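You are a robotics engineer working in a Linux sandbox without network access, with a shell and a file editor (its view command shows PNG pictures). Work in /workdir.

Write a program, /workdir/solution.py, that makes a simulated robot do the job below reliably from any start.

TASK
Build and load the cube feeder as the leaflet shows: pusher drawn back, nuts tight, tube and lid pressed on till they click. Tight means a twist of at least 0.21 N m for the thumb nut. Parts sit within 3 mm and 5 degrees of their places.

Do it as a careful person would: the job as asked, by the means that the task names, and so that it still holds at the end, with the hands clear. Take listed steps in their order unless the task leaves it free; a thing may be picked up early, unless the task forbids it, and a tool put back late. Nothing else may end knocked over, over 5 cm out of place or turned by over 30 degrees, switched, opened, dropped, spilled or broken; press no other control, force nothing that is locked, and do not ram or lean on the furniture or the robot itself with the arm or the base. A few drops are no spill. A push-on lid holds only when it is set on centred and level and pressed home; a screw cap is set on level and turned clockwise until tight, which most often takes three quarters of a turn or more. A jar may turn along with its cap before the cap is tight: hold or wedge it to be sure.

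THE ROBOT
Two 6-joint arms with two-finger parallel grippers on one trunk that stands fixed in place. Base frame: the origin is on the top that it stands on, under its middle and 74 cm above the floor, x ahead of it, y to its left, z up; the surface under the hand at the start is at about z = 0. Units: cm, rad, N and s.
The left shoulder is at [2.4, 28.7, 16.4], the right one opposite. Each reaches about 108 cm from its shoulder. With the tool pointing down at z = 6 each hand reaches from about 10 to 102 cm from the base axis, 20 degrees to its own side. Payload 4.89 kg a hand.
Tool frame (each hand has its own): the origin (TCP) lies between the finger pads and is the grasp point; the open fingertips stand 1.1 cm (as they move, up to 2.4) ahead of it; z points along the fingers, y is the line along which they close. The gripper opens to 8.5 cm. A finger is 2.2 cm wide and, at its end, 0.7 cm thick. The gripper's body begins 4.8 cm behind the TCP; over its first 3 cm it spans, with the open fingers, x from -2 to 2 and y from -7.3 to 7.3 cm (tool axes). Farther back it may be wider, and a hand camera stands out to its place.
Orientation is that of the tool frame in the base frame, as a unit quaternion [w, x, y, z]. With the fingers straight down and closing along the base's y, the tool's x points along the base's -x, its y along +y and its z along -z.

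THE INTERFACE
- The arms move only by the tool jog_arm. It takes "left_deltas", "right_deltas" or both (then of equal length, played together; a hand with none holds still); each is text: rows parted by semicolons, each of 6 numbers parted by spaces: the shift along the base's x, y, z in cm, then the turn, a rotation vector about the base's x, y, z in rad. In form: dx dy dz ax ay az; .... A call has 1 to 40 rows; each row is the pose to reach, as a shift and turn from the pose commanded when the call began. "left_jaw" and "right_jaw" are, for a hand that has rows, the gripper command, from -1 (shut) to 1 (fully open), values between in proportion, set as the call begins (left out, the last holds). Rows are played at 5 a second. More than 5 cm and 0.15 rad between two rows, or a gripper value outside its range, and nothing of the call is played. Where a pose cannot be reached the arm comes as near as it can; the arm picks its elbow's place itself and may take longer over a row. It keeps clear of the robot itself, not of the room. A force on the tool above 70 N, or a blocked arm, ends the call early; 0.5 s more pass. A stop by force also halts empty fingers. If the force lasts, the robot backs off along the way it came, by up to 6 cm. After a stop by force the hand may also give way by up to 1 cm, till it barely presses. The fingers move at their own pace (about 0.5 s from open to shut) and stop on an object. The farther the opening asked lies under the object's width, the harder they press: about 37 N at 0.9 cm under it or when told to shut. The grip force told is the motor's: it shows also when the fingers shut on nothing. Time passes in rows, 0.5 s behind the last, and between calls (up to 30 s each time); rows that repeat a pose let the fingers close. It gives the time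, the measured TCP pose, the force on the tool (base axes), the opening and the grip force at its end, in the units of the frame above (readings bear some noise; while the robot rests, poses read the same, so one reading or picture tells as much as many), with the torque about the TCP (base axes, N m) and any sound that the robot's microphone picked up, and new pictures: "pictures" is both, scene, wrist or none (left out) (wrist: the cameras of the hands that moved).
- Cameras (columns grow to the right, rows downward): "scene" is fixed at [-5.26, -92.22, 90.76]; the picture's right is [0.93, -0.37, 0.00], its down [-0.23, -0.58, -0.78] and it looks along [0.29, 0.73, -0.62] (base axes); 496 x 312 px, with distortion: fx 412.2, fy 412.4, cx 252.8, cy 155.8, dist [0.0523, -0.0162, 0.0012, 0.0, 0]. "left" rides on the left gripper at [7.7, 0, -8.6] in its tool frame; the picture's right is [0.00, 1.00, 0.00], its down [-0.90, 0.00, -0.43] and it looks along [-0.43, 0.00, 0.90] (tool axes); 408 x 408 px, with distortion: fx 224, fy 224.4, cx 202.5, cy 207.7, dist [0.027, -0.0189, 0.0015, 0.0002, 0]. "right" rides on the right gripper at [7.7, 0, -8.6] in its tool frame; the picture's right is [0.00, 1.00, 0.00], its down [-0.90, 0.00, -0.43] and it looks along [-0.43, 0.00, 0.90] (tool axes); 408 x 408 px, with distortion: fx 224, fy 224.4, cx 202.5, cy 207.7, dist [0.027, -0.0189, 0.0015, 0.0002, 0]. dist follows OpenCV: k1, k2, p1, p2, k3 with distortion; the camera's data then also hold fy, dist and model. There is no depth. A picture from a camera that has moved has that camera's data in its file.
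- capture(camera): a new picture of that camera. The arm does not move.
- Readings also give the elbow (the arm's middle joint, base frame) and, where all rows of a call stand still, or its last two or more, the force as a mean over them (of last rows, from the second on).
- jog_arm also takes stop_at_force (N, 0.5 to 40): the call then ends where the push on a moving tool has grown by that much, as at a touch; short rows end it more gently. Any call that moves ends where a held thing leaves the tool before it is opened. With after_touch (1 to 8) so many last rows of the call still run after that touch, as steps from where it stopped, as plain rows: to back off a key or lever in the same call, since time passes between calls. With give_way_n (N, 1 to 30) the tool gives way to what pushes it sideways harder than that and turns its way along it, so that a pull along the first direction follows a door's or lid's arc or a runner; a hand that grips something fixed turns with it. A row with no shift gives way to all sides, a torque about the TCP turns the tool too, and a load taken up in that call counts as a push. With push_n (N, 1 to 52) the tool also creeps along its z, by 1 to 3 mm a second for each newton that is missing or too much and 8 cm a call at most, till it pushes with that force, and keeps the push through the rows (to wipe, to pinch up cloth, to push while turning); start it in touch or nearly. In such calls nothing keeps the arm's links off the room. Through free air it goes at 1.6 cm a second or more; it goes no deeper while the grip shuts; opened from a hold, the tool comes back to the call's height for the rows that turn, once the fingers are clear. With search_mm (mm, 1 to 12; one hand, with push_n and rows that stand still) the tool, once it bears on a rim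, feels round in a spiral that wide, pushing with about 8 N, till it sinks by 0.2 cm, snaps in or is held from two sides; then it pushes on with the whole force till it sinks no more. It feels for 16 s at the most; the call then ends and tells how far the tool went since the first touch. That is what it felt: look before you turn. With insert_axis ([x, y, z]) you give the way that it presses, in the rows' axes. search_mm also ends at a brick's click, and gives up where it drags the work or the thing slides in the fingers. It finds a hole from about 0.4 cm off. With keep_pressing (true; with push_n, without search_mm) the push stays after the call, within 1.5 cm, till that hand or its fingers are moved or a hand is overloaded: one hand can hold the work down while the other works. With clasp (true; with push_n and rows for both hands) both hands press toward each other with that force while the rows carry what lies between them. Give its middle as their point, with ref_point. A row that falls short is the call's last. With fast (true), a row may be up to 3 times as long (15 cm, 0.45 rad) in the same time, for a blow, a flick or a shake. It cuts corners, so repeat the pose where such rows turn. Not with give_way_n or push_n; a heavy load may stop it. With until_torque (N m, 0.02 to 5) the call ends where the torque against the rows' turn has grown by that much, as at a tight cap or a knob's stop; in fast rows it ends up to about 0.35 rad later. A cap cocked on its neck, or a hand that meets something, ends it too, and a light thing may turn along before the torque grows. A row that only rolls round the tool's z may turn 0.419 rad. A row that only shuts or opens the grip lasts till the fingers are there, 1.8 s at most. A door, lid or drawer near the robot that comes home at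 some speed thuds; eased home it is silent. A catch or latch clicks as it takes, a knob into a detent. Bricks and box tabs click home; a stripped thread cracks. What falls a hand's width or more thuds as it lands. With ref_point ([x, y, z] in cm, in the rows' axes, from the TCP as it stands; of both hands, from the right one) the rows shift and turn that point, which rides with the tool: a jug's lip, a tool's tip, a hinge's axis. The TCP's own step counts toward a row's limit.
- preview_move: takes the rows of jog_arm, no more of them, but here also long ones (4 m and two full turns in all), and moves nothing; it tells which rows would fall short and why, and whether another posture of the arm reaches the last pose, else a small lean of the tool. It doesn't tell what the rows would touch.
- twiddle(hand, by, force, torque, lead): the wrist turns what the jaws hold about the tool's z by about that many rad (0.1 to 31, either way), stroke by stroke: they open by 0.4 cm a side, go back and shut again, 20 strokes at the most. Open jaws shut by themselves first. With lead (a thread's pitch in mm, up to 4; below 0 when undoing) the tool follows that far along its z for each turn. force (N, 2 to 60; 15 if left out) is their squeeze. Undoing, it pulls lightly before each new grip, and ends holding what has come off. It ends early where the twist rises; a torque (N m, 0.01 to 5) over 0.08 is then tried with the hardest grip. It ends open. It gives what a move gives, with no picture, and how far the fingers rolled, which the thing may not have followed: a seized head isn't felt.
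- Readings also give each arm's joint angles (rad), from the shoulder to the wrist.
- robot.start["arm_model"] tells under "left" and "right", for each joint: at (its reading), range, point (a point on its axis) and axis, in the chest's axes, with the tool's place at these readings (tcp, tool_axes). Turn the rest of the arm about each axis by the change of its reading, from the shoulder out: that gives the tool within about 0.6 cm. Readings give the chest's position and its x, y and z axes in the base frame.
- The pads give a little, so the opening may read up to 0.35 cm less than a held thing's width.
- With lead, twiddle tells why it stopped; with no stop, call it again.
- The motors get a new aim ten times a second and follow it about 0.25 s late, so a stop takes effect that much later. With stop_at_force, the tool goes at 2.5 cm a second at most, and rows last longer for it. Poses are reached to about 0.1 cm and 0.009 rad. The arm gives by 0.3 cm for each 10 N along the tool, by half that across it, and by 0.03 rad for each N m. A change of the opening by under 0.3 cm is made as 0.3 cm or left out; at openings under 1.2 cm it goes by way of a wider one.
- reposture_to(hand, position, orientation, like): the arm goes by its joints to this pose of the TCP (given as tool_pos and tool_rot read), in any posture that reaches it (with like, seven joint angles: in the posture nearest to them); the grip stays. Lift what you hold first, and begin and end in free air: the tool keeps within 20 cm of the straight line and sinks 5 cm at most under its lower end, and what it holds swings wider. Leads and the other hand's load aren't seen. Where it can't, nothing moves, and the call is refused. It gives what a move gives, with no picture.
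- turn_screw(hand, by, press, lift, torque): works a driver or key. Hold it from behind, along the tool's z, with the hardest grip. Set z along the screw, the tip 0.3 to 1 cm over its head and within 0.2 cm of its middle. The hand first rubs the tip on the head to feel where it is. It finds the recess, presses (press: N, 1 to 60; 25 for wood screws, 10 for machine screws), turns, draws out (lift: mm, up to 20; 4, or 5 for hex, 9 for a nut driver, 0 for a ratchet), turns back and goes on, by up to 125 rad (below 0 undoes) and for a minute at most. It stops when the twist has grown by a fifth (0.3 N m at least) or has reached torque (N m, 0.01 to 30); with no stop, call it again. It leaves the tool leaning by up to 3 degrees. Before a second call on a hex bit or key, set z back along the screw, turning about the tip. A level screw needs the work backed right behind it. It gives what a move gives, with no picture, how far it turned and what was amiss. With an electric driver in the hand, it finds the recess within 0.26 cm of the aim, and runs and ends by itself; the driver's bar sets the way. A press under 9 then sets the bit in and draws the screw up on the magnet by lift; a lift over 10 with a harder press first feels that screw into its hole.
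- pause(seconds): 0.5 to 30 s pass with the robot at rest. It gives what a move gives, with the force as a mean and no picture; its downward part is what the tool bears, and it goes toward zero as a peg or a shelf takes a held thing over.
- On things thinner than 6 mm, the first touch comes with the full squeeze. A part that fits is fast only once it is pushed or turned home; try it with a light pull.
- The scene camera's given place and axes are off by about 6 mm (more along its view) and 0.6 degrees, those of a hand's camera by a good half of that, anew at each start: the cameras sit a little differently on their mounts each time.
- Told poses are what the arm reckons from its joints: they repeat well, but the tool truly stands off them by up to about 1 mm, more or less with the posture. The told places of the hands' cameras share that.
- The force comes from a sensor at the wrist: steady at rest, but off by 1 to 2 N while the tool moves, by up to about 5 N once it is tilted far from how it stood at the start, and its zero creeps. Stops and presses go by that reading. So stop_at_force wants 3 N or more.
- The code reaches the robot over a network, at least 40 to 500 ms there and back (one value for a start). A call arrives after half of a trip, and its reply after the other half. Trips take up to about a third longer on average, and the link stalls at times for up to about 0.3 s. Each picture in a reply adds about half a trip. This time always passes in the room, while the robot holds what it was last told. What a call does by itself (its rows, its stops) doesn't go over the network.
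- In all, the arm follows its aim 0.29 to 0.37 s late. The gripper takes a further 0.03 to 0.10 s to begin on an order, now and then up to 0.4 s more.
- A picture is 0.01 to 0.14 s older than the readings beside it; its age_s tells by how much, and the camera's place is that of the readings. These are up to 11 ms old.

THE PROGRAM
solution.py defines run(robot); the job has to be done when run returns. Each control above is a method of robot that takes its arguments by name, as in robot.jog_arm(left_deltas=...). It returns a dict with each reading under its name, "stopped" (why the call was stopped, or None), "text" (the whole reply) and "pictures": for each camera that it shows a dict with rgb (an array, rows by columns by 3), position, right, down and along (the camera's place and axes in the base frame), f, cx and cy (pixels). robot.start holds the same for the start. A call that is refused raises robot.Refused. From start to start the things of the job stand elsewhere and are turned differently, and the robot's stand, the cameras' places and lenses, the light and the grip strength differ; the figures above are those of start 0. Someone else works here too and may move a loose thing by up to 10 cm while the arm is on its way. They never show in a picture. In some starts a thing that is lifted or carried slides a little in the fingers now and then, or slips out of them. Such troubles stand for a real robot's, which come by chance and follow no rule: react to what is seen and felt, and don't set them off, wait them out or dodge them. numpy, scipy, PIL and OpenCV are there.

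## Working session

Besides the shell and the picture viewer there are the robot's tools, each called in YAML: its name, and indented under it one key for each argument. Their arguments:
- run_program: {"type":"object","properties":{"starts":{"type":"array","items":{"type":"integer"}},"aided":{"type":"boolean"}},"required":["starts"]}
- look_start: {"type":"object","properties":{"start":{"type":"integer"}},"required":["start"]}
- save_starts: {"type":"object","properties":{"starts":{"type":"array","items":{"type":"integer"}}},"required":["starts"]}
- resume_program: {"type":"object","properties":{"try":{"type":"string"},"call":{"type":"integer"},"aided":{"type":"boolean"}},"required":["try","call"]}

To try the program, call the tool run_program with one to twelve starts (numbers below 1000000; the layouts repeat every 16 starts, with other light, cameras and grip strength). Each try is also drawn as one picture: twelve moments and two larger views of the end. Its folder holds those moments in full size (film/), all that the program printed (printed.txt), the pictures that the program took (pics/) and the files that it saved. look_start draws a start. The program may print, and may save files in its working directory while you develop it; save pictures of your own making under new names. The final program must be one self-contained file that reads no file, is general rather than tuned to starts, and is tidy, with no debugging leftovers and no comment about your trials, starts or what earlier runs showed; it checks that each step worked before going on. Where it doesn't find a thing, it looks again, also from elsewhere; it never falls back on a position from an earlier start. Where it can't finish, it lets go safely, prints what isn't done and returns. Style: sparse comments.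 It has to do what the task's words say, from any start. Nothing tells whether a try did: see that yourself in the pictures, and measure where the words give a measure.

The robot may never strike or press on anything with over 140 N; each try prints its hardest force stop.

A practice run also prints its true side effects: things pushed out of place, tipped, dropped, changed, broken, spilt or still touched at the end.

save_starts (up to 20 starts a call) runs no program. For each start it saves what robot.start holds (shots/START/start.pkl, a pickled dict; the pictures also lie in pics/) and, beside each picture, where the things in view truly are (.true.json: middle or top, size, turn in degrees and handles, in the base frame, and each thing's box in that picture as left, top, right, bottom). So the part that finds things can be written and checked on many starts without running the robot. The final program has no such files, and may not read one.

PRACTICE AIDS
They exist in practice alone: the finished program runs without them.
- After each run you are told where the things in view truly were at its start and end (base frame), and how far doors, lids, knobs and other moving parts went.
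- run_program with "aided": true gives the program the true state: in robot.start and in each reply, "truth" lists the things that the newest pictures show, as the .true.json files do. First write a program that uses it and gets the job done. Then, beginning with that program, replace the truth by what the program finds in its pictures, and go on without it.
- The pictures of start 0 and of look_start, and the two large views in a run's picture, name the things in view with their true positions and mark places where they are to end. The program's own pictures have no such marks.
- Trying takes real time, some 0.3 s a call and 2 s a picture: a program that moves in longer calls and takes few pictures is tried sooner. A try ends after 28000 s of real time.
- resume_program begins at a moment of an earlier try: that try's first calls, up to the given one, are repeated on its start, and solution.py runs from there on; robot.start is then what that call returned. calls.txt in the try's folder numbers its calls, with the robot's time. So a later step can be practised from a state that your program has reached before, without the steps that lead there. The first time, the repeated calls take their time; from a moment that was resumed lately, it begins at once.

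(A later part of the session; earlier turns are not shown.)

View /workdir/m.png

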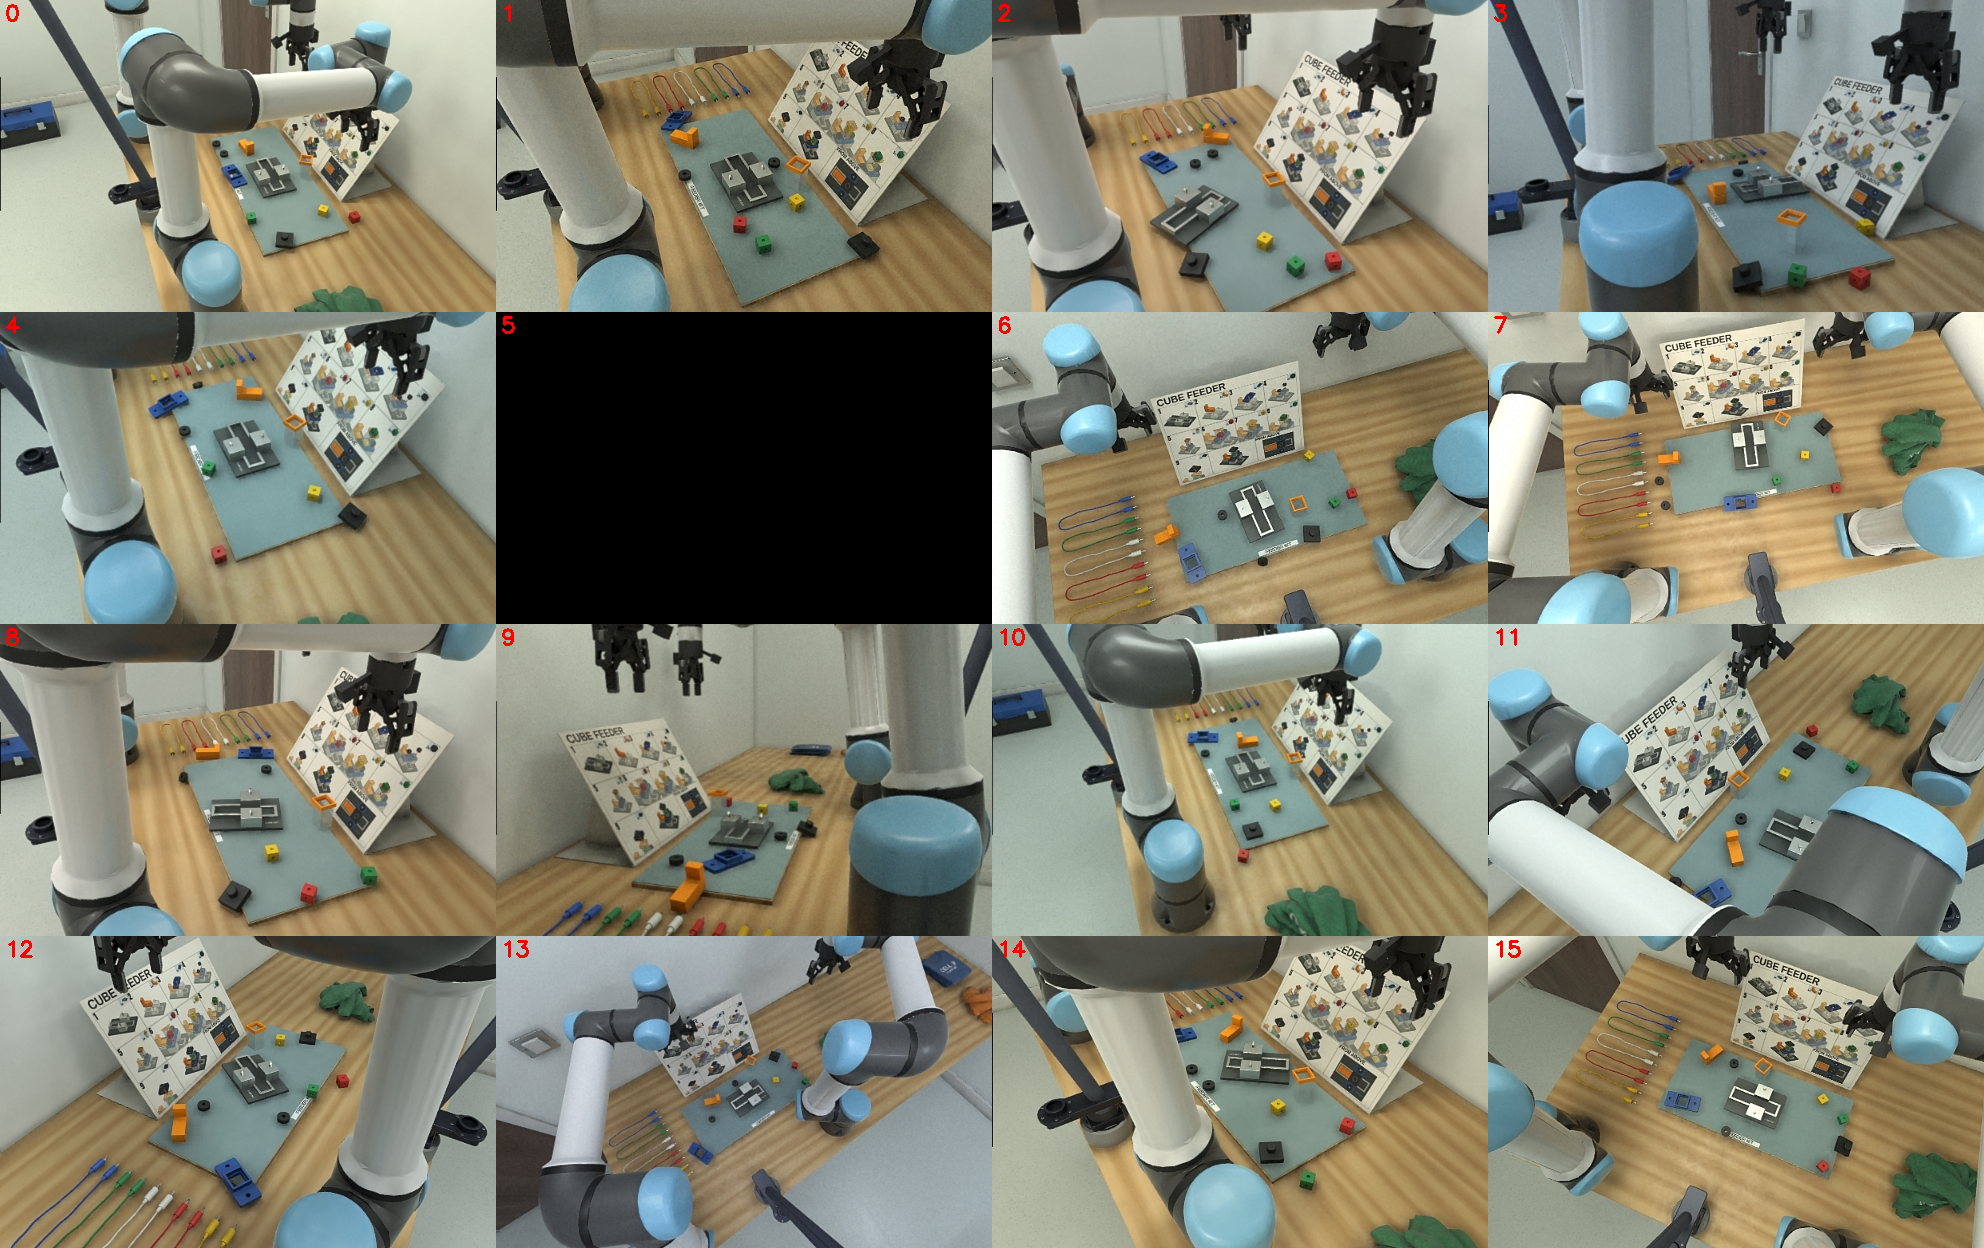

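```bash
cd /workdir; cat > tab.py <<'E'
import json,glob,pickle,sys
for s in map(int,sys.argv[1:]):
    seen={}
    try:
      for c in ('scene','left','right'):
        for x in json.load(open(f'shots/{s}/pics/000_{c}.true.json'))['things']:
            seen[(x['name'],str(x.get('centre')))]=x
    except Exception as e: continue
    d=pickle.load(open(f'shots/{s}/start.pkl','rb'))
    print('==',s,d['left_tool_pos'],d['right_tool_pos'],d['pictures']['scene']['position'])
    for x in seen.values():
        if 'plug' in x['name']: continue
        if 'size' not in x: print('   ',x); continue
        print('   ',x['name'],x['centre'],x['yaw'],x['tilt'], {k:v for k,v in x.items() if k not in('name','centre','size','yaw','tilt','foot_top_z','box')} or '')
E
python3 tab.py 8 9 10 11 12 13 14 15
```

```text
== 8 [61.43, 33.52, 29.28] [53.78, -16.06, 27.2] [  9.18 -70.75  62.69]
    feeder base [33.5, 0.4, 3.8] -19.0 0 
    pusher [32.9, 32.8, 1.4] 161.0 90 
    bridge plate [45.8, 26.3, 2.1] 68.0 0 
    test cube [36.5, -26.7, 2.5] -135.0 0 
    test cube [34.0, -14.5, 2.5] -98.0 0 
    test cube [49.6, -26.7, 2.5] 72.0 0 
    thumb nut [23.1, 21.7, 1.3] -74.0 52 
    thumb nut [45.2, 16.5, 2.0] 75.0 0 
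    cube tube [49.2, -8.2, 4.5] -175.0 0 
    tube lid [23.2, -21.8, 2.3] -59.0 19 
    feeder leaflet [63.3, 1.2, 13.3] -91.0 0 
    {'name': 'blue lead', 'centre': [52.5, 49.5, 0.2], 'corners': [[50.9, 57.8, 0.2], [50.8, 40.0, 0.6], [54.2, 40.0, 0.6], [53.5, 57.9, 0.2]], 'top_z': 0.6}
== 9 [54.74, 12.29, 35.34] [63.23, -39.27, 33.81] [11.53 83.89 35.04]
    feeder base [37.0, -5.0, 3.8] -90.0 0 
    pusher [37.7, 25.8, 3.2] 83.0 11 
    bridge plate [35.5, 11.0, 2.1] 148.0 0 
    test cube [48.4, -27.2, 2.5] 175.0 0 
    test cube [36.4, -22.4, 2.5] 88.0 0 
    test cube [28.8, -27.8, 2.5] -169.0 0 
    thumb nut [27.8, -4.1, 2.0] -48.0 0 
    thumb nut [45.1, 14.4, 2.0] -131.0 0 
    cube tube [47.9, -18.7, 4.5] -8.0 0 
    tube lid [22.6, -12.5, 2.1] -180.0 21 
    feeder leaflet [62.5, -5.6, 13.3] -92.0 0 
    feeder kit board [37.0, -5.0, 0.6] -90.0 0 
== 10 [52.07, 20.91, 30.44] [51.97, -21.35, 30.7] [  0.79 -96.54  88.69]
    feeder base [37.0, -5.0, 3.8] -90.0 0 
    pusher [41.1, 8.3, 3.7] -8.0 0 
    bridge plate [27.9, 17.1, 2.1] -109.0 0 
    test cube [23.6, -35.1, 1.3] -125.0 90 
    test cube [38.0, -22.4, 2.5] -81.0 0 
    test cube [27.3, -17.9, 2.5] -5.0 0 
    thumb nut [26.0, 7.9, 2.0] -17.0 0 
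    thumb nut [41.6, 24.0, 1.2] 27.0 46 
    cube tube [49.6, -10.1, 4.5] 173.0 0 
    tube lid [28.8, -28.4, 2.5] -93.0 0 
    feeder leaflet [63.0, -5.0, 13.3] -90.0 0 
== 11 [54.74, 29.64, 26.65] [52.0, -21.09, 26.78] [ 7.56 45.72 90.01]
    feeder base [24.2, -2.1, 3.7] -170.0 1 
    pusher [35.0, 10.0, 3.7] 139.0 0 
    bridge plate [33.3, 22.9, 2.1] 159.0 0 
    test cube [40.4, -36.2, 1.3] -26.0 90 
    test cube [37.7, -16.5, 2.5] -175.0 0 
    test cube [24.1, -29.8, 2.5] 170.0 0 
    thumb nut [41.6, 24.0, 1.0] 71.0 24 
    thumb nut [39.1, 1.8, 2.0] -179.0 0 
    cube tube [44.7, -4.9, 4.5] 82.0 0 
    tube lid [38.2, -27.8, 2.5] -95.0 0 
    feeder leaflet [58.2, -5.1, 13.3] -90.0 0 
    {'name': 'blue lead', 'centre': [47.5, 44.5, 0.2], 'corners': [[45.9, 52.8, 0.2], [45.8, 35.0, 0.6], [49.2, 35.0, 0.6], [48.5, 52.9, 0.2]], 'top_z': 0.6}
== 12 [53.04, 18.31, 34.12] [51.21, -23.0, 36.32] [ 2.15 65.83 64.61]
    feeder base [40.2, -2.0, 3.8] 146.0 0 
    pusher [45.3, 22.2, 3.7] 123.0 0 
    bridge plate [27.1, 27.7, 2.1] -118.0 0 
    test cube [20.1, -12.8, 1.3] -139.0 90 
    test cube [41.7, -20.0, 2.5] 111.0 0 
    test cube [24.7, -3.9, 2.5] -77.0 0 
    thumb nut [26.9, 7.8, 2.0] 13.0 0 
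    thumb nut [44.9, 13.7, 2.0] -167.0 0 
    cube tube [47.3, -15.5, 4.5] 160.0 0 
    tube lid [35.6, -26.0, 2.5] 18.0 0 
    feeder leaflet [62.4, 0.7, 13.3] -89.0 0 
== 13 [56.09, -0.9, 32.17] [51.88, -61.03, 32.91] [  3.78   6.45 103.9 ]
    feeder base [36.0, -15.8, 3.8] -90.0 0 
    pusher [43.3, -1.6, 3.7] 68.0 0 
    bridge plate [27.2, 14.4, 1.7] 113.0 11 
    test cube [36.7, -43.3, 2.5] 38.0 0 
    test cube [35.6, -31.0, 2.5] -122.0 0 
    test cube [27.5, -42.0, 2.5] 7.0 0 
    thumb nut [45.1, -14.8, 2.0] 137.0 0 
    thumb nut [36.6, 2.8, 2.0] 157.0 0 
    cube tube [48.4, -25.7, 4.5] -151.0 0 
    tube lid [46.3, -38.5, 2.5] 34.0 0 
    feeder leaflet [62.5, -13.4, 13.3] -90.0 0 
    {'name': 'green t-shirt', 'centre': [34.0, -69.3, 2.5], 'corners': [[22.3, -63.0, 0.5], [38.1, -83.4, 1.0], [44.0, -76.4, 0.9], [31.8, -58.6, 1.8]], 'top_z': 7.3, 'own_corners': [[37.8, -70.8, 0.2], [33.8, -65.9, 3.9], [31.8, -58.6, 1.8], [39.2, -79.8, 0.1]], 'lies_open': 0.23, 'neck': [22.1, -64.0, 0.5], 'box': [54, -6, 221, 99]}
    feeder kit board [36.0, -15.8, 0.6] -90.0 0 
== 14 [59.95, 23.23, 30.55] [48.96, -27.39, 30.35] [ -9.16 -66.77  68.95]
    feeder base [38.3, -0.9, 3.8] 141.0 0 
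    pusher [40.3, 14.4, 3.7] -158.0 0 
    bridge plate [26.8, 21.6, 2.1] 82.0 0 
    test cube [43.2, -28.6, 2.5] 25.0 0 
    test cube [33.9, -16.1, 2.5] -84.0 0 
    test cube [27.8, -34.2, 1.3] 38.0 90 
    thumb nut [24.4, -1.0, 2.0] -168.0 0 
    thumb nut [23.8, 6.5, 2.0] -77.0 0 
    cube tube [41.7, -14.6, 4.5] -106.0 0 
    tube lid [25.5, -25.2, 2.5] -119.0 0 
    feeder leaflet [60.4, -6.1, 13.3] -88.0 0 
== 15 [54.51, 13.38, 33.32] [50.49, -24.54, 34.64] [  8.69 -11.56  98.35]
    feeder base [37.0, -4.3, 3.8] -90.0 0 
    pusher [46.5, 14.6, 3.7] -26.0 0 
    bridge plate [28.7, 16.7, 2.1] -169.0 0 
    test cube [26.6, -29.2, 2.5] -24.0 0 
    test cube [45.6, -22.9, 2.5] 54.0 0 
    test cube [42.2, -30.5, 2.5] 40.0 0 
    thumb nut [25.2, 0.6, 2.0] 56.0 0 
    thumb nut [46.4, 7.0, 2.0] 44.0 0 
    cube tube [47.0, -2.5, 4.5] 71.0 0 
    tube lid [34.7, -33.5, 2.1] 0.0 23 
    feeder leaflet [62.9, -9.6, 13.3] -92.0 0 
```

look_start:
  start: 7

```text
time: 0.0
left_tool_pos: [52.25, 20.42, 26.68]
left_tool_rot: [0.0, 0.0, 1.0, 0.0]
left_force: [0.0, 0.0, 0.0]
left_ft_torque: [0.0, 0.0, 0.0]
left_grip_width: 8.51
left_finger_force: 0.0
left_joint angles: [0.171, 0.021, 0.0, 1.756, 1.777, 1.571, 0.171]
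left_elbow: [6.69, 41.19, 58.9]
right_tool_pos: [56.19, -32.19, 26.97]
right_tool_rot: [0.0, -0.001, 1.0, 0.0]
right_force: [0.0, 0.0, 0.0]
right_ft_torque: [0.0, 0.0, 0.0]
right_grip_width: 8.51
right_finger_force: 0.1
right_joint angles: [-0.073, 0.021, 0.0, 1.749, 1.77, 1.571, -0.073]
right_elbow: [7.02, -41.4, 58.89]
chest position: [0.01, -0.02, 16.39]
chest axes: [[1.0, 0.0004, 0.0], [-0.0004, 1.0, 0.0], [0.0, 0.0, 1.0]]
pictures: runs/002_start7/pics/000_scene.png, runs/002_start7/pics/000_right.png, runs/002_start7/pics/000_left.png
```

View /workdir/runs/002_start7/pics/000_scene.png

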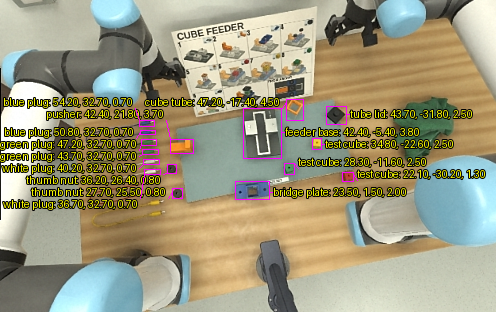

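```bash
mkdir -p /workdir/dev; cd /workdir; cat > dev/base.py <<'E'
import numpy as np, cv2, time
from scipy.spatial.transform import Rotation as Rot

DOWN = np.array([[-1.,0,0],[0,1,0],[0,0,-1]])
CAMP = np.array([7.7,0,-8.6])
def rz(a): return Rot.from_rotvec([0,0,a]).as_matrix()
def ry(a): return Rot.from_rotvec([0,a,0]).as_matrix()
def rx(a): return Rot.from_rotvec([a,0,0]).as_matrix()
def q2m(q): return Rot.from_quat([q[1],q[2],q[3],q[0]]).as_matrix()
class Bot:
    def __init__(s, robot):
        s.r=robot; s.last=robot.start
    def pose(s,h):
        return np.array(s.last[h+'_tool_pos'],float), q2m(s.last[h+'_tool_rot'])
    def go(s,h,p,R=None,jaw=None,step=4.0,astep=0.14,**kw):
        p0,R0=s.pose(h)
        if R is None: R=R0
        d=np.array(p,float)-p0; w=Rot.from_matrix(R@R0.T).as_rotvec()
        n=int(max(1,np.ceil(np.linalg.norm(d)/step),np.ceil(np.linalg.norm(w)/astep)))
        rows=[np.r_[d,w]*(i+1)/n for i in range(n)]
        if 'stop_at_force' not in kw: rows.append(rows[-1])
        a={h+'_deltas':';'.join(' '.join('%.4f'%v for v in r) for r in rows)}
        if jaw is not None: a[h+'_jaw']=jaw
        s.last=s.r.jog_arm(**a,**kw)
        if s.last['stopped']: print('stopped',s.last['stopped'])
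        return s.last
    def cap(s,c):
        r=s.r.capture(camera=c); return r['pictures'][c]
E
cat > dev/e1.py <<'E'
def run(robot):
    b=Bot(robot)
    # leaflet centre
    n=np.array([-0.89,0,0.45]); up=np.array([0.45,0,0.89])
    c=np.array([60.1,-5,13.3])
    R=ry(-np.radians(37))@DOWN
    b.go('left',[45,30,32])
    b.go('right',[35,-20,35])
    def view(pt,dist):
        cam=pt+n*dist
        p=cam-R@CAMP
        r=b.go('right',p,R,pictures='wrist'); print(r['text'])
    view(c,30)
    for v in (7,-1):
        for y in (15,5,-5,-15):
            view(c+up*v+[0,y,0],17)
E
cat dev/base.py dev/e1.py > solution.py
```

```text
(no output)
```

run_program:
  starts: [10]
  aided: true

```text
start 10: the program ran to its end; ended at 19 s after 11 calls; force stops 0; side effects: none; picture: runs/003_start10/film.png
truly, at the start (base frame, cm): feeder base middle [37.0, -5.0, 3.8], turned -90.0 degrees; pusher middle [41.1, 8.3, 3.7], turned -8.0 degrees; bridge plate middle [27.9, 17.1, 2.1], turned -109.0 degrees; test cube middle [23.6, -35.1, 1.3], turned -125.0 degrees; test cube middle [38.0, -22.4, 2.5], turned -81.0 degrees; test cube middle [27.3, -17.9, 2.5], turned -5.0 degrees; thumb nut middle [26.0, 7.9, 2.0], turned -17.0 degrees; thumb nut middle [41.6, 24.0, 1.2], turned 27.0 degrees; cube tube middle [49.6, -10.1, 4.5], turned 173.0 degrees; tube lid middle [28.8, -28.4, 2.5], turned -93.0 degrees; feeder leaflet middle [63.0, -5.0, 13.3], turned -90.0 degrees; blue plug middle [50.8, 32.7, 0.7], turned -176.0 degrees; blue plug middle [54.2, 32.7, 0.7], turned -15.0 degrees; green plug middle [47.2, 32.7, 0.7], turned -5.0 degrees; green plug middle [43.8, 32.7, 0.7], turned -64.0 degrees; white plug middle [40.2, 32.7, 0.7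], turned -5.0 degrees
truly, at the end (base frame, cm): feeder base middle [37.0, -5.0, 3.8], turned -90.0 degrees; pusher middle [41.1, 8.3, 3.7], turned -8.0 degrees; bridge plate middle [27.9, 17.1, 2.1], turned -109.0 degrees; test cube middle [23.6, -35.1, 1.3], turned -125.0 degrees; test cube middle [38.0, -22.4, 2.5], turned -81.0 degrees; test cube middle [27.3, -17.9, 2.5], turned -5.0 degrees; thumb nut middle [26.0, 7.9, 2.0], turned -17.0 degrees; thumb nut middle [41.6, 24.0, 1.2], turned 27.0 degrees; cube tube middle [49.6, -10.1, 4.5], turned 173.0 degrees; tube lid middle [28.8, -28.4, 2.5], turned -93.0 degrees; feeder leaflet middle [63.0, -5.0, 13.3], turned -90.0 degrees; feeder kit board middle [37.0, -5.0, 0.6], turned -90.0 degrees; green plug middle [43.8, 32.7, 0.7], turned -64.0 degrees; green plug middle [47.2, 32.7, 0.7], turned -5.0 degrees; white plug middle [40.2, 32.7, 0.7], turned -5.0 degrees; blue plug middle [50.8, 32.7, 0.7], turned -176.0 degrees
_elbow: [19.98, -27.81, 54.01]
right joints allow a turn about the tool's z of: [2.269, -3.665]
chest position: [0.01, 0.01, 16.4]
chest axes: [[1.0, 0.0001, 0.0], [-0.0001, 1.0, 0.0], [0.0, 0.0, 1.0]]
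time: 15.9
left_tool_pos: [44.97, 29.96, 31.99]
left_tool_rot: [0.0, 0.0, 1.0, 0.0]
left_force: [0.5, -1.0, -0.3]
left_ft_torque: [0.15, 0.08, 0.0]
left_grip_width: 8.51
left_finger_force: 0.2
left_joint angles: [-0.035, -0.253, 0.0, 1.859, 1.606, 1.571, -0.035]
left_elbow: [-4.6, 40.9, 57.51]
right_tool_pos: [55.83, -0.02, 17.79]
right_tool_rot: [0.318, 0.001, 0.948, -0.001]
right_force: [-0.3, 2.0, 0.4]
right_ft_torque: [-0.23, 0.03, -0.23]
right_grip_width: 8.51
right_finger_force: 0.1
right_joint angles: [0.627, 0.339, 0.0, 1.909, 2.798, 1.936, 0.525]
right_elbow: [17.0, -33.19, 56.5]
right joints allow a turn about the tool's z of: [2.443, -3.491]
chest position: [0.01, 0.01, 16.4]
chest axes: [[1.0, -0.0001, 0.0], [0.0001, 1.0, 0.0], [0.0, 0.0, 1.0]]
time: 17.4
left_tool_pos: [44.97, 29.97, 31.99]
left_tool_rot: [0.0, 0.0, 1.0, 0.0]
left_force: [0.7, -0.7, -0.2]
left_ft_torque: [0.11, 0.09, 0.0]
left_grip_width: 8.51
left_finger_force: 0.0
left_joint angles: [-0.035, -0.253, 0.0, 1.859, 1.606, 1.571, -0.035]
left_elbow: [-4.6, 40.9, 57.51]
right_tool_pos: [55.88, -9.97, 17.85]
right_tool_rot: [0.316, 0.001, 0.949, 0.001]
right_force: [0.3, 1.7, 0.8]
right_ft_torque: [-0.2, 0.12, -0.19]
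right_grip_width: 8.51
right_finger_force: 0.0
right_joint angles: [0.45, 0.202, 0.0, 2.107, 2.902, 1.833, 0.372]
right_elbow: [13.4, -37.7, 57.99]
right joints allow a turn about the tool's z of: [2.618, -3.316]
chest position: [0.01, 0.01, 16.4]
chest axes: [[1.0, -0.0001, 0.0], [0.0001, 1.0, 0.0], [0.0, 0.0, 1.0]]
time: 18.9
left_tool_pos: [44.97, 29.96, 31.99]
left_tool_rot: [0.0, 0.0, 1.0, 0.0]
left_force: [0.6, -0.7, 0.0]
left_ft_torque: [0.11, 0.08, 0.0]
left_grip_width: 8.51
left_finger_force: 0.1
left_joint angles: [-0.035, -0.253, 0.0, 1.859, 1.606, 1.571, -0.035]
left_elbow: [-4.6, 40.9, 57.51]
right_tool_pos: [55.81, -20.03, 17.86]
right_tool_rot: [0.317, -0.002, 0.948, -0.001]
right_force: [-0.3, 1.2, 1.0]
right_ft_torque: [-0.16, 0.07, -0.18]
right_grip_width: 8.51
right_finger_force: 0.0
right_joint angles: [0.229, 0.079, 0.0, 2.271, 2.983, 1.709, 0.18]
right_elbow: [9.09, -40.63, 58.81]
right joints allow a turn about the tool's z of: [2.793, -3.142]
chest position: [0.01, 0.01, 16.4]
chest axes: [[1.0, -0.0001, 0.0], [0.0001, 1.0, 0.0], [0.0, 0.0, 1.0]]
```

```bash
cd /workdir; ls runs/003_start10 runs/003_start10/pics; cat runs/003_start10/calls.txt | cut -c1-200; cat > dev/mont.py <<'E'
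import cv2,numpy as np,sys
def mont(files,out,cols=3,scale=1,rot=False):
    ims=[]
    for f in files:
        im=cv2.imread(f)
        if rot: im=im[::-1,::-1]
        im=cv2.resize(im,None,fx=scale,fy=scale,interpolation=cv2.INTER_CUBIC)
        cv2.putText(im,f.split('/')[-1][:-4],(3,14),0,0.45,(0,0,255),1)
        ims.append(im)
    H=max(i.shape[0] for i in ims);W=max(i.shape[1] for i in ims)
    ims=[cv2.copyMakeBorder(i,0,H-i.shape[0],0,W-i.shape[1],0) for i in ims]
    while len(ims)%cols: ims.append(np.zeros_like(ims[0]))
    cv2.imwrite(out,np.vstack([np.hstack(ims[i:i+cols]) for i in range(0,len(ims),cols)]))
if __name__=='__main__':
    mont(sys.argv[4:],'/workdir/m.png',int(sys.argv[1]),float(sys.argv[2]),sys.argv[3]=='r')
E
python3 dev/mont.py 3 1.5 r runs/003_start10/pics/0*[1-9]_right.png
```

```text
runs/003_start10:
calls.txt
film
film.png
pics
printed.txt
solution.py

runs/003_start10/pics:
000_left.json
000_left.png
000_right.json
000_right.png
000_scene.json
000_scene.png
003_right.json
003_right.png
005_right.json
005_right.png
006_right.json
006_right.png
007_right.json
007_right.png
009_right.json
009_right.png
010_right.json
010_right.png
011_right.json
011_right.png
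013_right.json
013_right.png
014_right.json
014_right.png
1 1.5 s jog_arm
2 3.3 s jog_arm
3 5.4 s jog_arm
4 7.5 s jog_arm
5 9.0 s jog_arm
6 10.5 s jog_arm
7 11.9 s jog_arm
8 14.4 s jog_arm
9 15.9 s jog_arm
10 17.4 s jog_arm
11 18.9 s jog_arm
```

View /workdir/m.png

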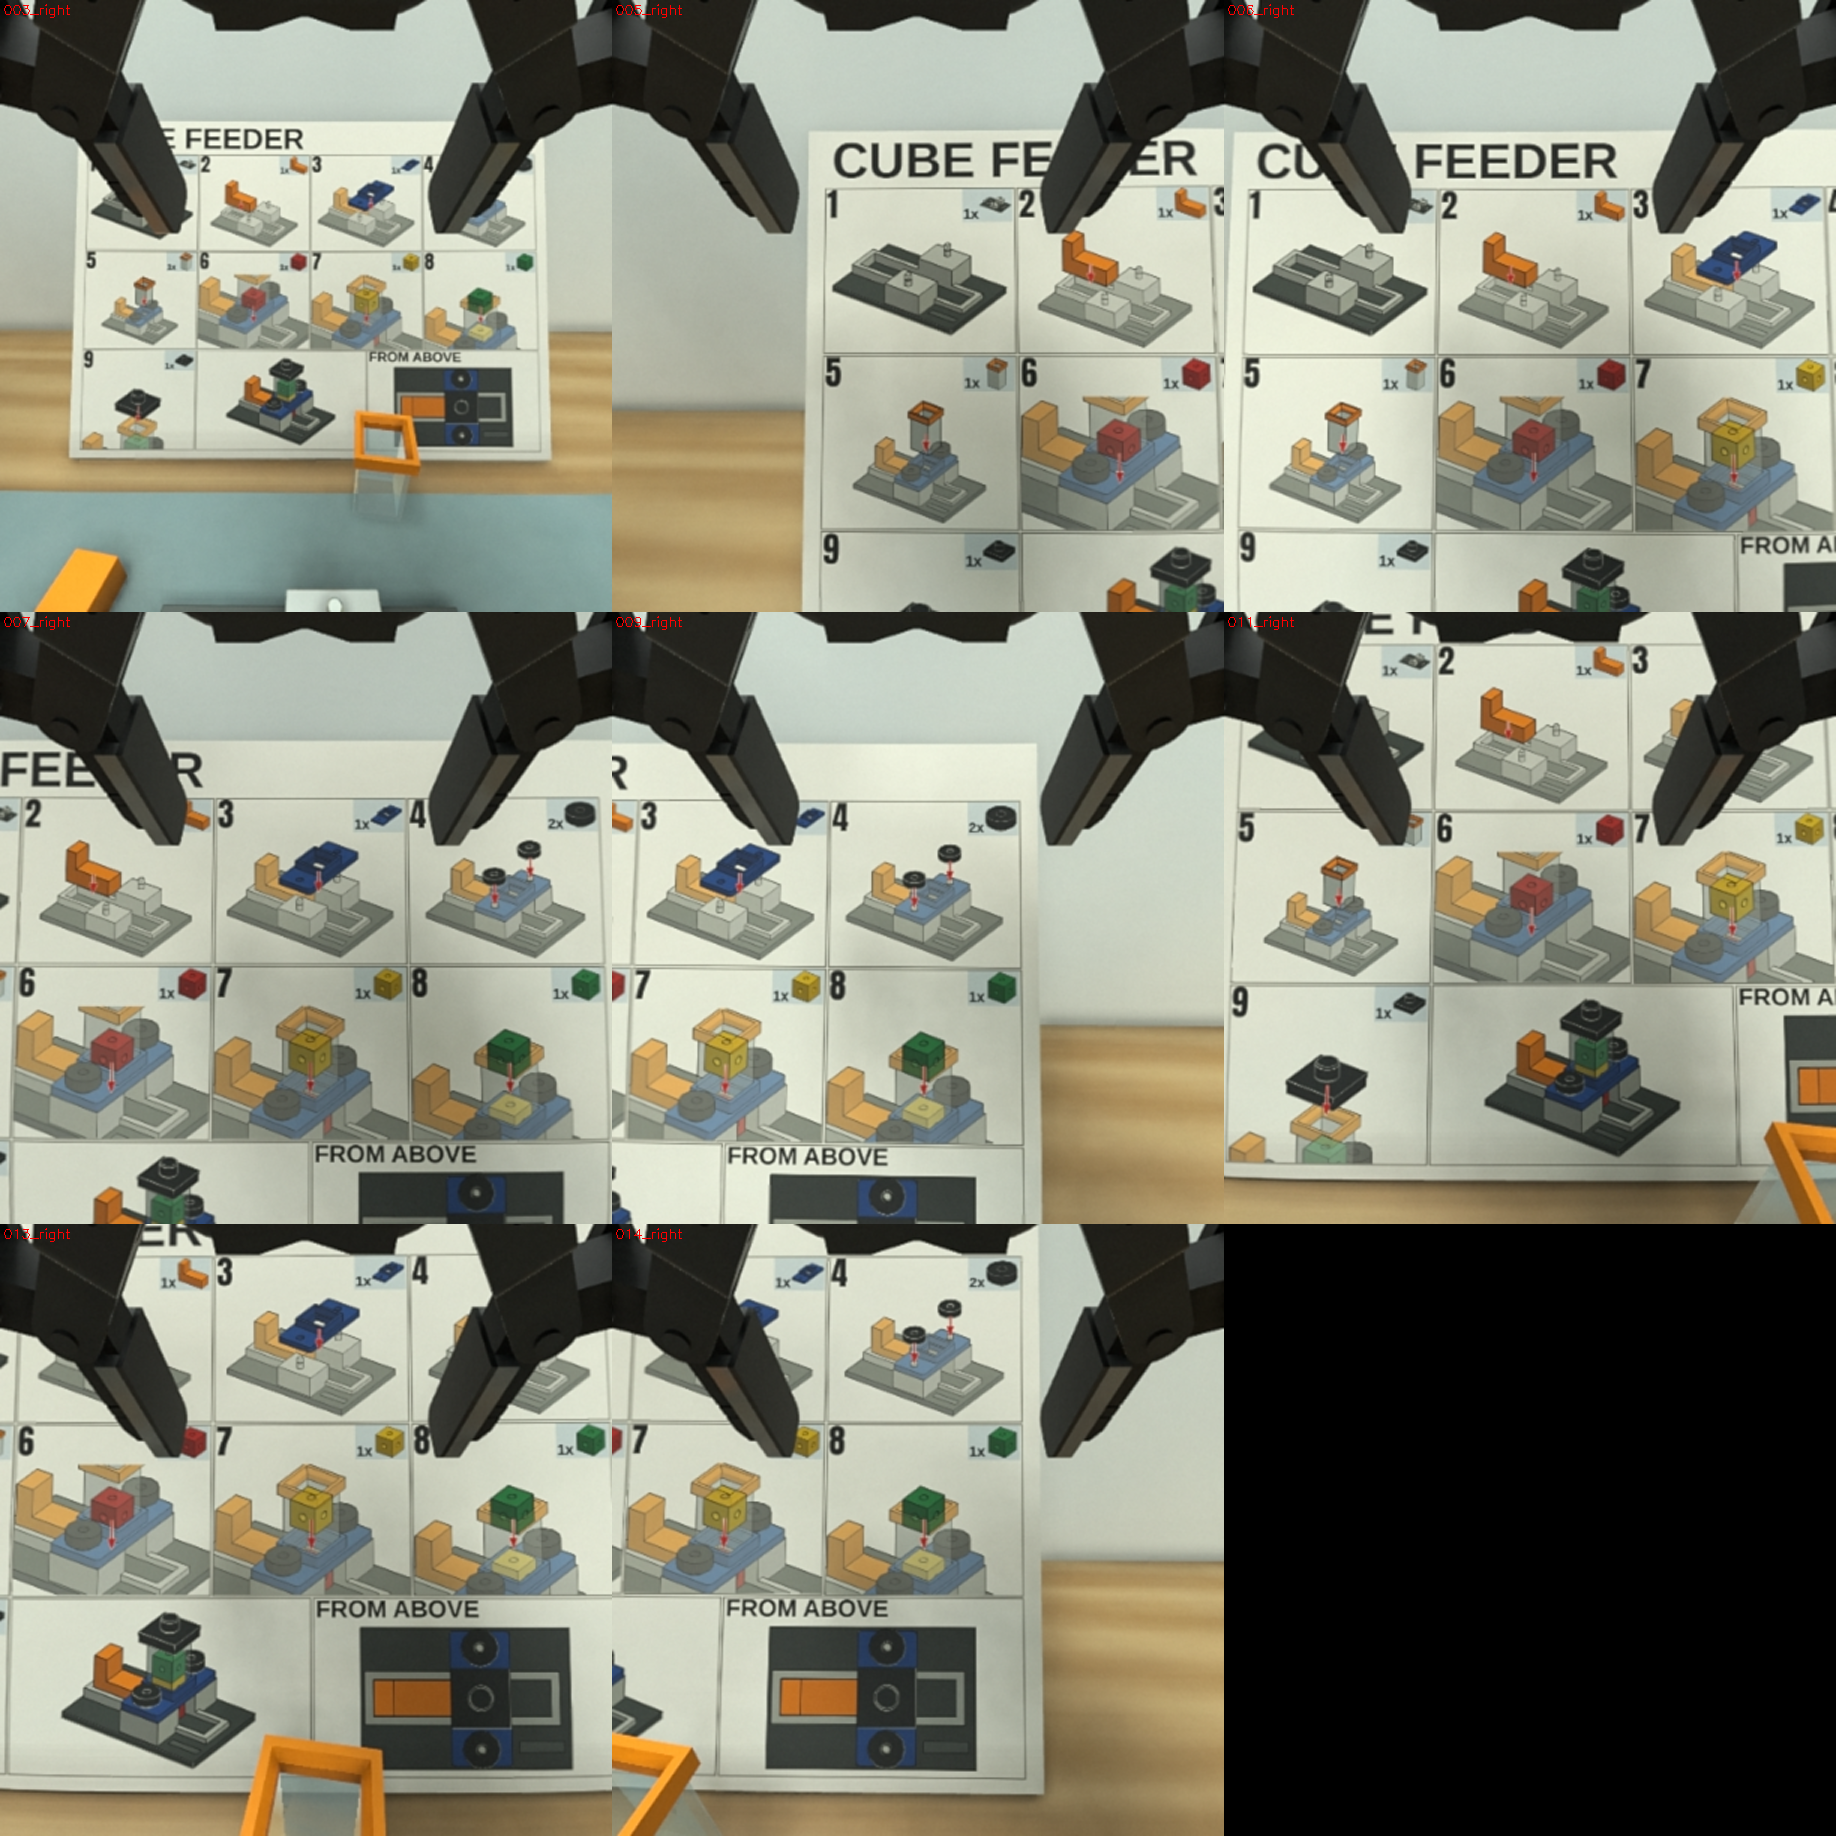

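```bash
cd /workdir; cat > dev/e2.py <<'E'
import json
def run(robot):
    b=Bot(robot)
    print(robot.start.get('truth'))
    def view(h,pt,dist,yaw,pitch,name):
        # pitch: angle of camera from straight down
        R=rz(np.radians(yaw))@ry(np.radians(25.46-pitch))@DOWN
        al=R@np.array([-0.43,0,0.903])
        p=np.array(pt)-al*dist-R@CAMP
        p0,_=b.pose(h)
        b.go(h,[p0[0],p0[1],max(p0[2],16)])
        b.go(h,[p[0],p[1],max(p[2],16)],R)
        r=b.go(h,p,R,pictures='wrist')
        pic=r['pictures'][h]
        import pickle
        pickle.dump((pic,r.get('truth'),b.pose(h)),open(name+'.pkl','wb'))
        print(name,p,r[h+'_tool_pos'])
    b.go('left',[40,35,32])
    b.go('right',[37,-15,30])
    B=[37,-5,3]
    view('right',B,19,0,0,'base_top')
    view('right',[37,-10,3],17,0,0,'base_top2')
    view('right',[37,0,3],17,0,0,'base_top3')
    view('right',B,18,0,40,'base_a')
    view('right',B,20,90,45,'base_b')
    view('right',B,20,-90,45,'base_c')
    view('right',[28.8,-28.4,2.5],13,0,0,'lid_top')
    view('right',[28.8,-28.4,2.5],13,0,40,'lid_a')
    view('right',[38,-22.4,2.5],13,0,30,'cube_a')
    view('right',[49.6,-10.1,6],15,0,0,'tube_top')
    view('right',[49.6,-10.1,5],17,0,50,'tube_a')
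    b.go('right',[45,-15,30],DOWN)
    b.go('right',[40,-35,30],DOWN)
    view('left',[41.1,8.3,3],17,0,0,'pusher_top')
    view('left',[41.1,8.3,3],17,-90,50,'pusher_a')
    view('left',[27.9,17.1,2],14,0,0,'bridge_top')
    view('left',[27.9,17.1,2],14,0,40,'bridge_a')
    view('left',[26,7.9,2],13,0,0,'nut_top')
    view('left',[26,7.9,2],12,0,35,'nut_a')
    view('left',[41.6,24,1.2],13,0,0,'nut2_top')
    view('left',[41.6,24,1.2],13,0,35,'nut2_a')
E
cat dev/base.py dev/e2.py > solution.py
```

```text
(no output)
```

run_program:
  starts: [10]
  aided: true

```text
start 10: the program ran to its end; ended at 105 s after 61 calls; force stops 0; side effects: none; picture: runs/004_start10/film.png
truly, at the start (base frame, cm): feeder base middle [37.0, -5.0, 3.8], turned -90.0 degrees; pusher middle [41.1, 8.3, 3.7], turned -8.0 degrees; bridge plate middle [27.9, 17.1, 2.1], turned -109.0 degrees; test cube middle [23.6, -35.1, 1.3], turned -125.0 degrees; test cube middle [38.0, -22.4, 2.5], turned -81.0 degrees; test cube middle [27.3, -17.9, 2.5], turned -5.0 degrees; thumb nut middle [26.0, 7.9, 2.0], turned -17.0 degrees; thumb nut middle [41.6, 24.0, 1.2], turned 27.0 degrees; cube tube middle [49.6, -10.1, 4.5], turned 173.0 degrees; tube lid middle [28.8, -28.4, 2.5], turned -93.0 degrees; feeder leaflet middle [63.0, -5.0, 13.3], turned -90.0 degrees; blue plug middle [50.8, 32.7, 0.7], turned -176.0 degrees; blue plug middle [54.2, 32.7, 0.7], turned -15.0 degrees; green plug middle [47.2, 32.7, 0.7], turned -5.0 degrees; green plug middle [43.8, 32.7, 0.7], turned -64.0 degrees; white plug middle [40.2, 32.7, 0.7], turned -5.0 degrees
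truly, at the end (base frame, cm): feeder base middle [37.0, -5.0, 3.8], turned -90.0 degrees; pusher middle [41.1, 8.3, 3.7], turned -8.0 degrees; bridge plate middle [27.9, 17.1, 2.1], turned -109.0 degrees; test cube middle [23.6, -35.1, 1.3], turned -125.0 degrees; test cube middle [38.0, -22.4, 2.5], turned -81.0 degrees; test cube middle [27.3, -17.9, 2.5], turned -5.0 degrees; thumb nut middle [26.0, 7.9, 2.0], turned -17.0 degrees; thumb nut middle [41.6, 24.0, 1.2], turned 27.0 degrees; cube tube middle [49.6, -10.1, 4.5], turned 173.0 degrees; tube lid middle [28.8, -28.4, 2.5], turned -93.0 degrees; green plug middle [43.8, 32.7, 0.7], turned -64.0 degrees; white plug middle [40.2, 32.7, 0.7], turned -5.0 degrees; green plug middle [47.2, 32.7, 0.7], turned -5.0 degrees; white plug middle [36.8, 32.7, 0.7], turned -64.0 degrees; blue plug middle [50.8, 32.7, 0.7], turned -176.0 degrees; red plug middle [33.2, 32.7, 0.7], turned -4.0 degrees
0, 'foot_top_z': [1.2, 2.7]}, {'name': 'thumb nut', 'centre': [41.6, 24.0, 1.2], 'size': [3.0, 3.0, 1.5], 'yaw': 27.0, 'tilt': 46, 'foot_top_z': [-0.8, 3.3]}, {'name': 'cube tube', 'centre': [49.6, -10.1, 4.5], 'size': [4.0, 4.0, 6.6], 'yaw': 173.0, 'tilt': 0, 'foot_top_z': [1.2, 7.8]}, {'name': 'tube lid', 'centre': [28.8, -28.4, 2.5], 'size': [4.7, 4.7, 2.6], 'yaw': -93.0, 'tilt': 0, 'foot_top_z': [1.2, 3.8]}, {'name': 'feeder leaflet', 'centre': [63.0, -5.0, 13.3], 'size': [42.0, 19.3, 26.5], 'yaw': -90.0, 'tilt': 0, 'foot_top_z': [0.0, 26.5]}, {'name': 'blue plug', 'centre': [50.8, 32.7, 0.7], 'size': [1.3, 1.3, 5.1], 'yaw': -176.0, 'tilt': 90, 'foot_top_z': [0.0, 1.3]}, {'name': 'blue plug', 'centre': [54.2, 32.7, 0.7], 'size': [1.3, 1.3, 5.1], 'yaw': -15.0, 'tilt': 90, 'foot_top_z': [0.0, 1.3]}, {'name': 'green plug',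 'centre': [47.2, 32.7, 0.7], 'size': [1.3, 1.3, 5.1], 'yaw': -5.0, 'tilt': 90, 'foot_top_z': [0.0, 1.3]}, {'name': 'green plug', 'centre': [43.8, 32.7, 0.7], 'size': [1.3, 1.3, 5.1], 'yaw': -64.0, 'tilt': 90, 'foot_top_z': [0.0, 1.3]}, {'name': 'white plug', 'centre': [40.2, 32.7, 0.7], 'size': [1.3, 1.3, 5.1], 'yaw': -5.0, 'tilt': 90, 'foot_top_z': [0.0, 1.3]}]
base_top [40.25413435 -5.         10.92803624] [40.27, -4.96, 10.89]
base_top2 [ 40.25425113 -10.           8.92772727] [40.21, -10.0, 8.91]
base_top3 [40.25425113  0.          8.92772727] [40.27, 0.01, 8.99]
base_a [35.03969972 -5.         10.39882009] [35.0, -5.01, 10.37]
base_b [37.         -9.01220503 11.61416338] [36.95, -8.97, 11.69]
base_c [37.         -0.98779497 11.61416338] [37.0, -1.02, 11.64]
lid_top [ 32.0544847  -28.4          4.42710932] [32.16, -28.44, 4.48]
lid_a [ 30.05435793 -28.4          6.06819383] [29.95, -28.41, 8.46]
cube_a [ 39.85491177 -22.4          5.79616798] [39.79, -22.41, 5.87]
tube_top [ 52.85436792 -10.1          9.92741829] [52.86, -10.16, 9.99]
tube_a [ 47.15088977 -10.1         11.30317064] [47.17, -10.14, 11.3]
pusher_top [44.35425113  8.3         8.92772727] [44.28, 8.32, 8.94]
pusher_a [41.1        10.74911023  9.30317064] [41.08, 10.76, 9.38]
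bridge_top [31.15442631 17.1         4.92726381] [31.16, 17.12, 4.87]
bridge_a [28.51142628 17.1         6.33431908] [28.46, 17.07, 6.38]
nut_top [29.2544847   7.9         3.92710932] [29.15, 7.94, 3.99]
nut_a [28.13428618  7.9         4.62604618] [28.04, 7.94, 4.61]
nut2_top [44.8544847  24.          3.12710932] [44.84, 23.97, 3.16]
nut2_a [43.1605733  24.          4.64529128] [43.18, 24.04, 4.69]
```

```bash
cd /workdir; cat > dev/v1.py <<'E'
import pickle,cv2,numpy as np,sys
d=sys.argv[1]; sc=float(sys.argv[2]); cols=int(sys.argv[3])
ims=[]
for n in sys.argv[4:]:
    p=pickle.load(open(f'{d}/{n}.pkl','rb'))[0]
    im=cv2.resize(p['rgb'][:,:,::-1],None,fx=sc,fy=sc,interpolation=cv2.INTER_CUBIC)
    cv2.putText(im,n,(3,14),0,0.5,(0,0,255),1); ims.append(im)
while len(ims)%cols: ims.append(np.zeros_like(ims[0]))
cv2.imwrite('/workdir/m.png',np.vstack([np.hstack(ims[i:i+cols]) for i in range(0,len(ims),cols)]))
E
ls runs/004_start10; python3 dev/v1.py runs/004_start10 1.5 3 base_top base_top2 base_top3 base_a base_b base_c
```

```text
base_a.pkl
base_b.pkl
base_c.pkl
base_top.pkl
base_top2.pkl
base_top3.pkl
bridge_a.pkl
bridge_top.pkl
calls.txt
cube_a.pkl
film
film.png
lid_a.pkl
lid_top.pkl
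nut2_a.pkl
nut2_top.pkl
nut_a.pkl
nut_top.pkl
pics
printed.txt
pusher_a.pkl
pusher_top.pkl
solution.py
tube_a.pkl
tube_top.pkl
```

View /workdir/m.png

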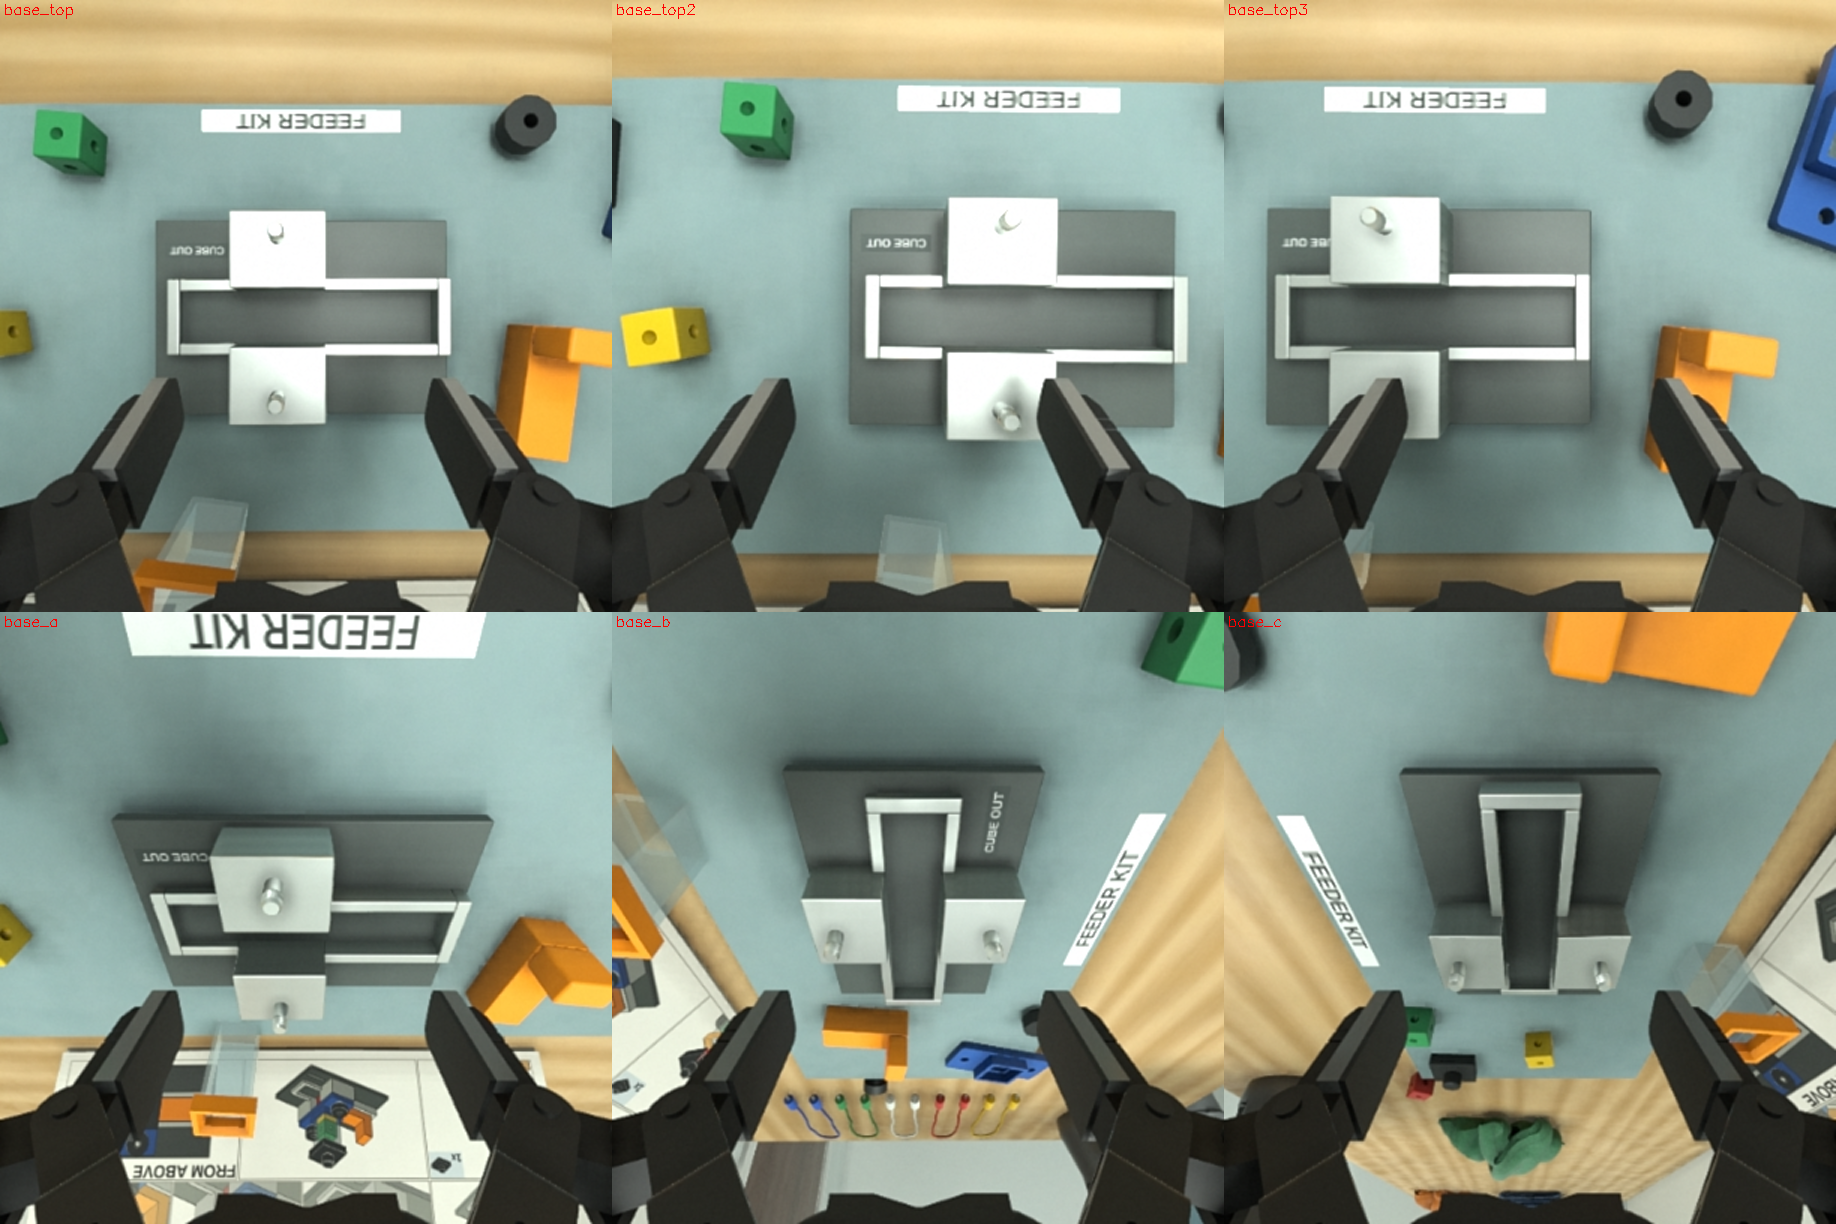

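```bash
cd /workdir; python3 dev/v1.py runs/004_start10 1.2 4 lid_top lid_a tube_top tube_a pusher_top pusher_a bridge_top bridge_a nut_top nut_a nut2_top nut2_a
```

```text
(no output)
```

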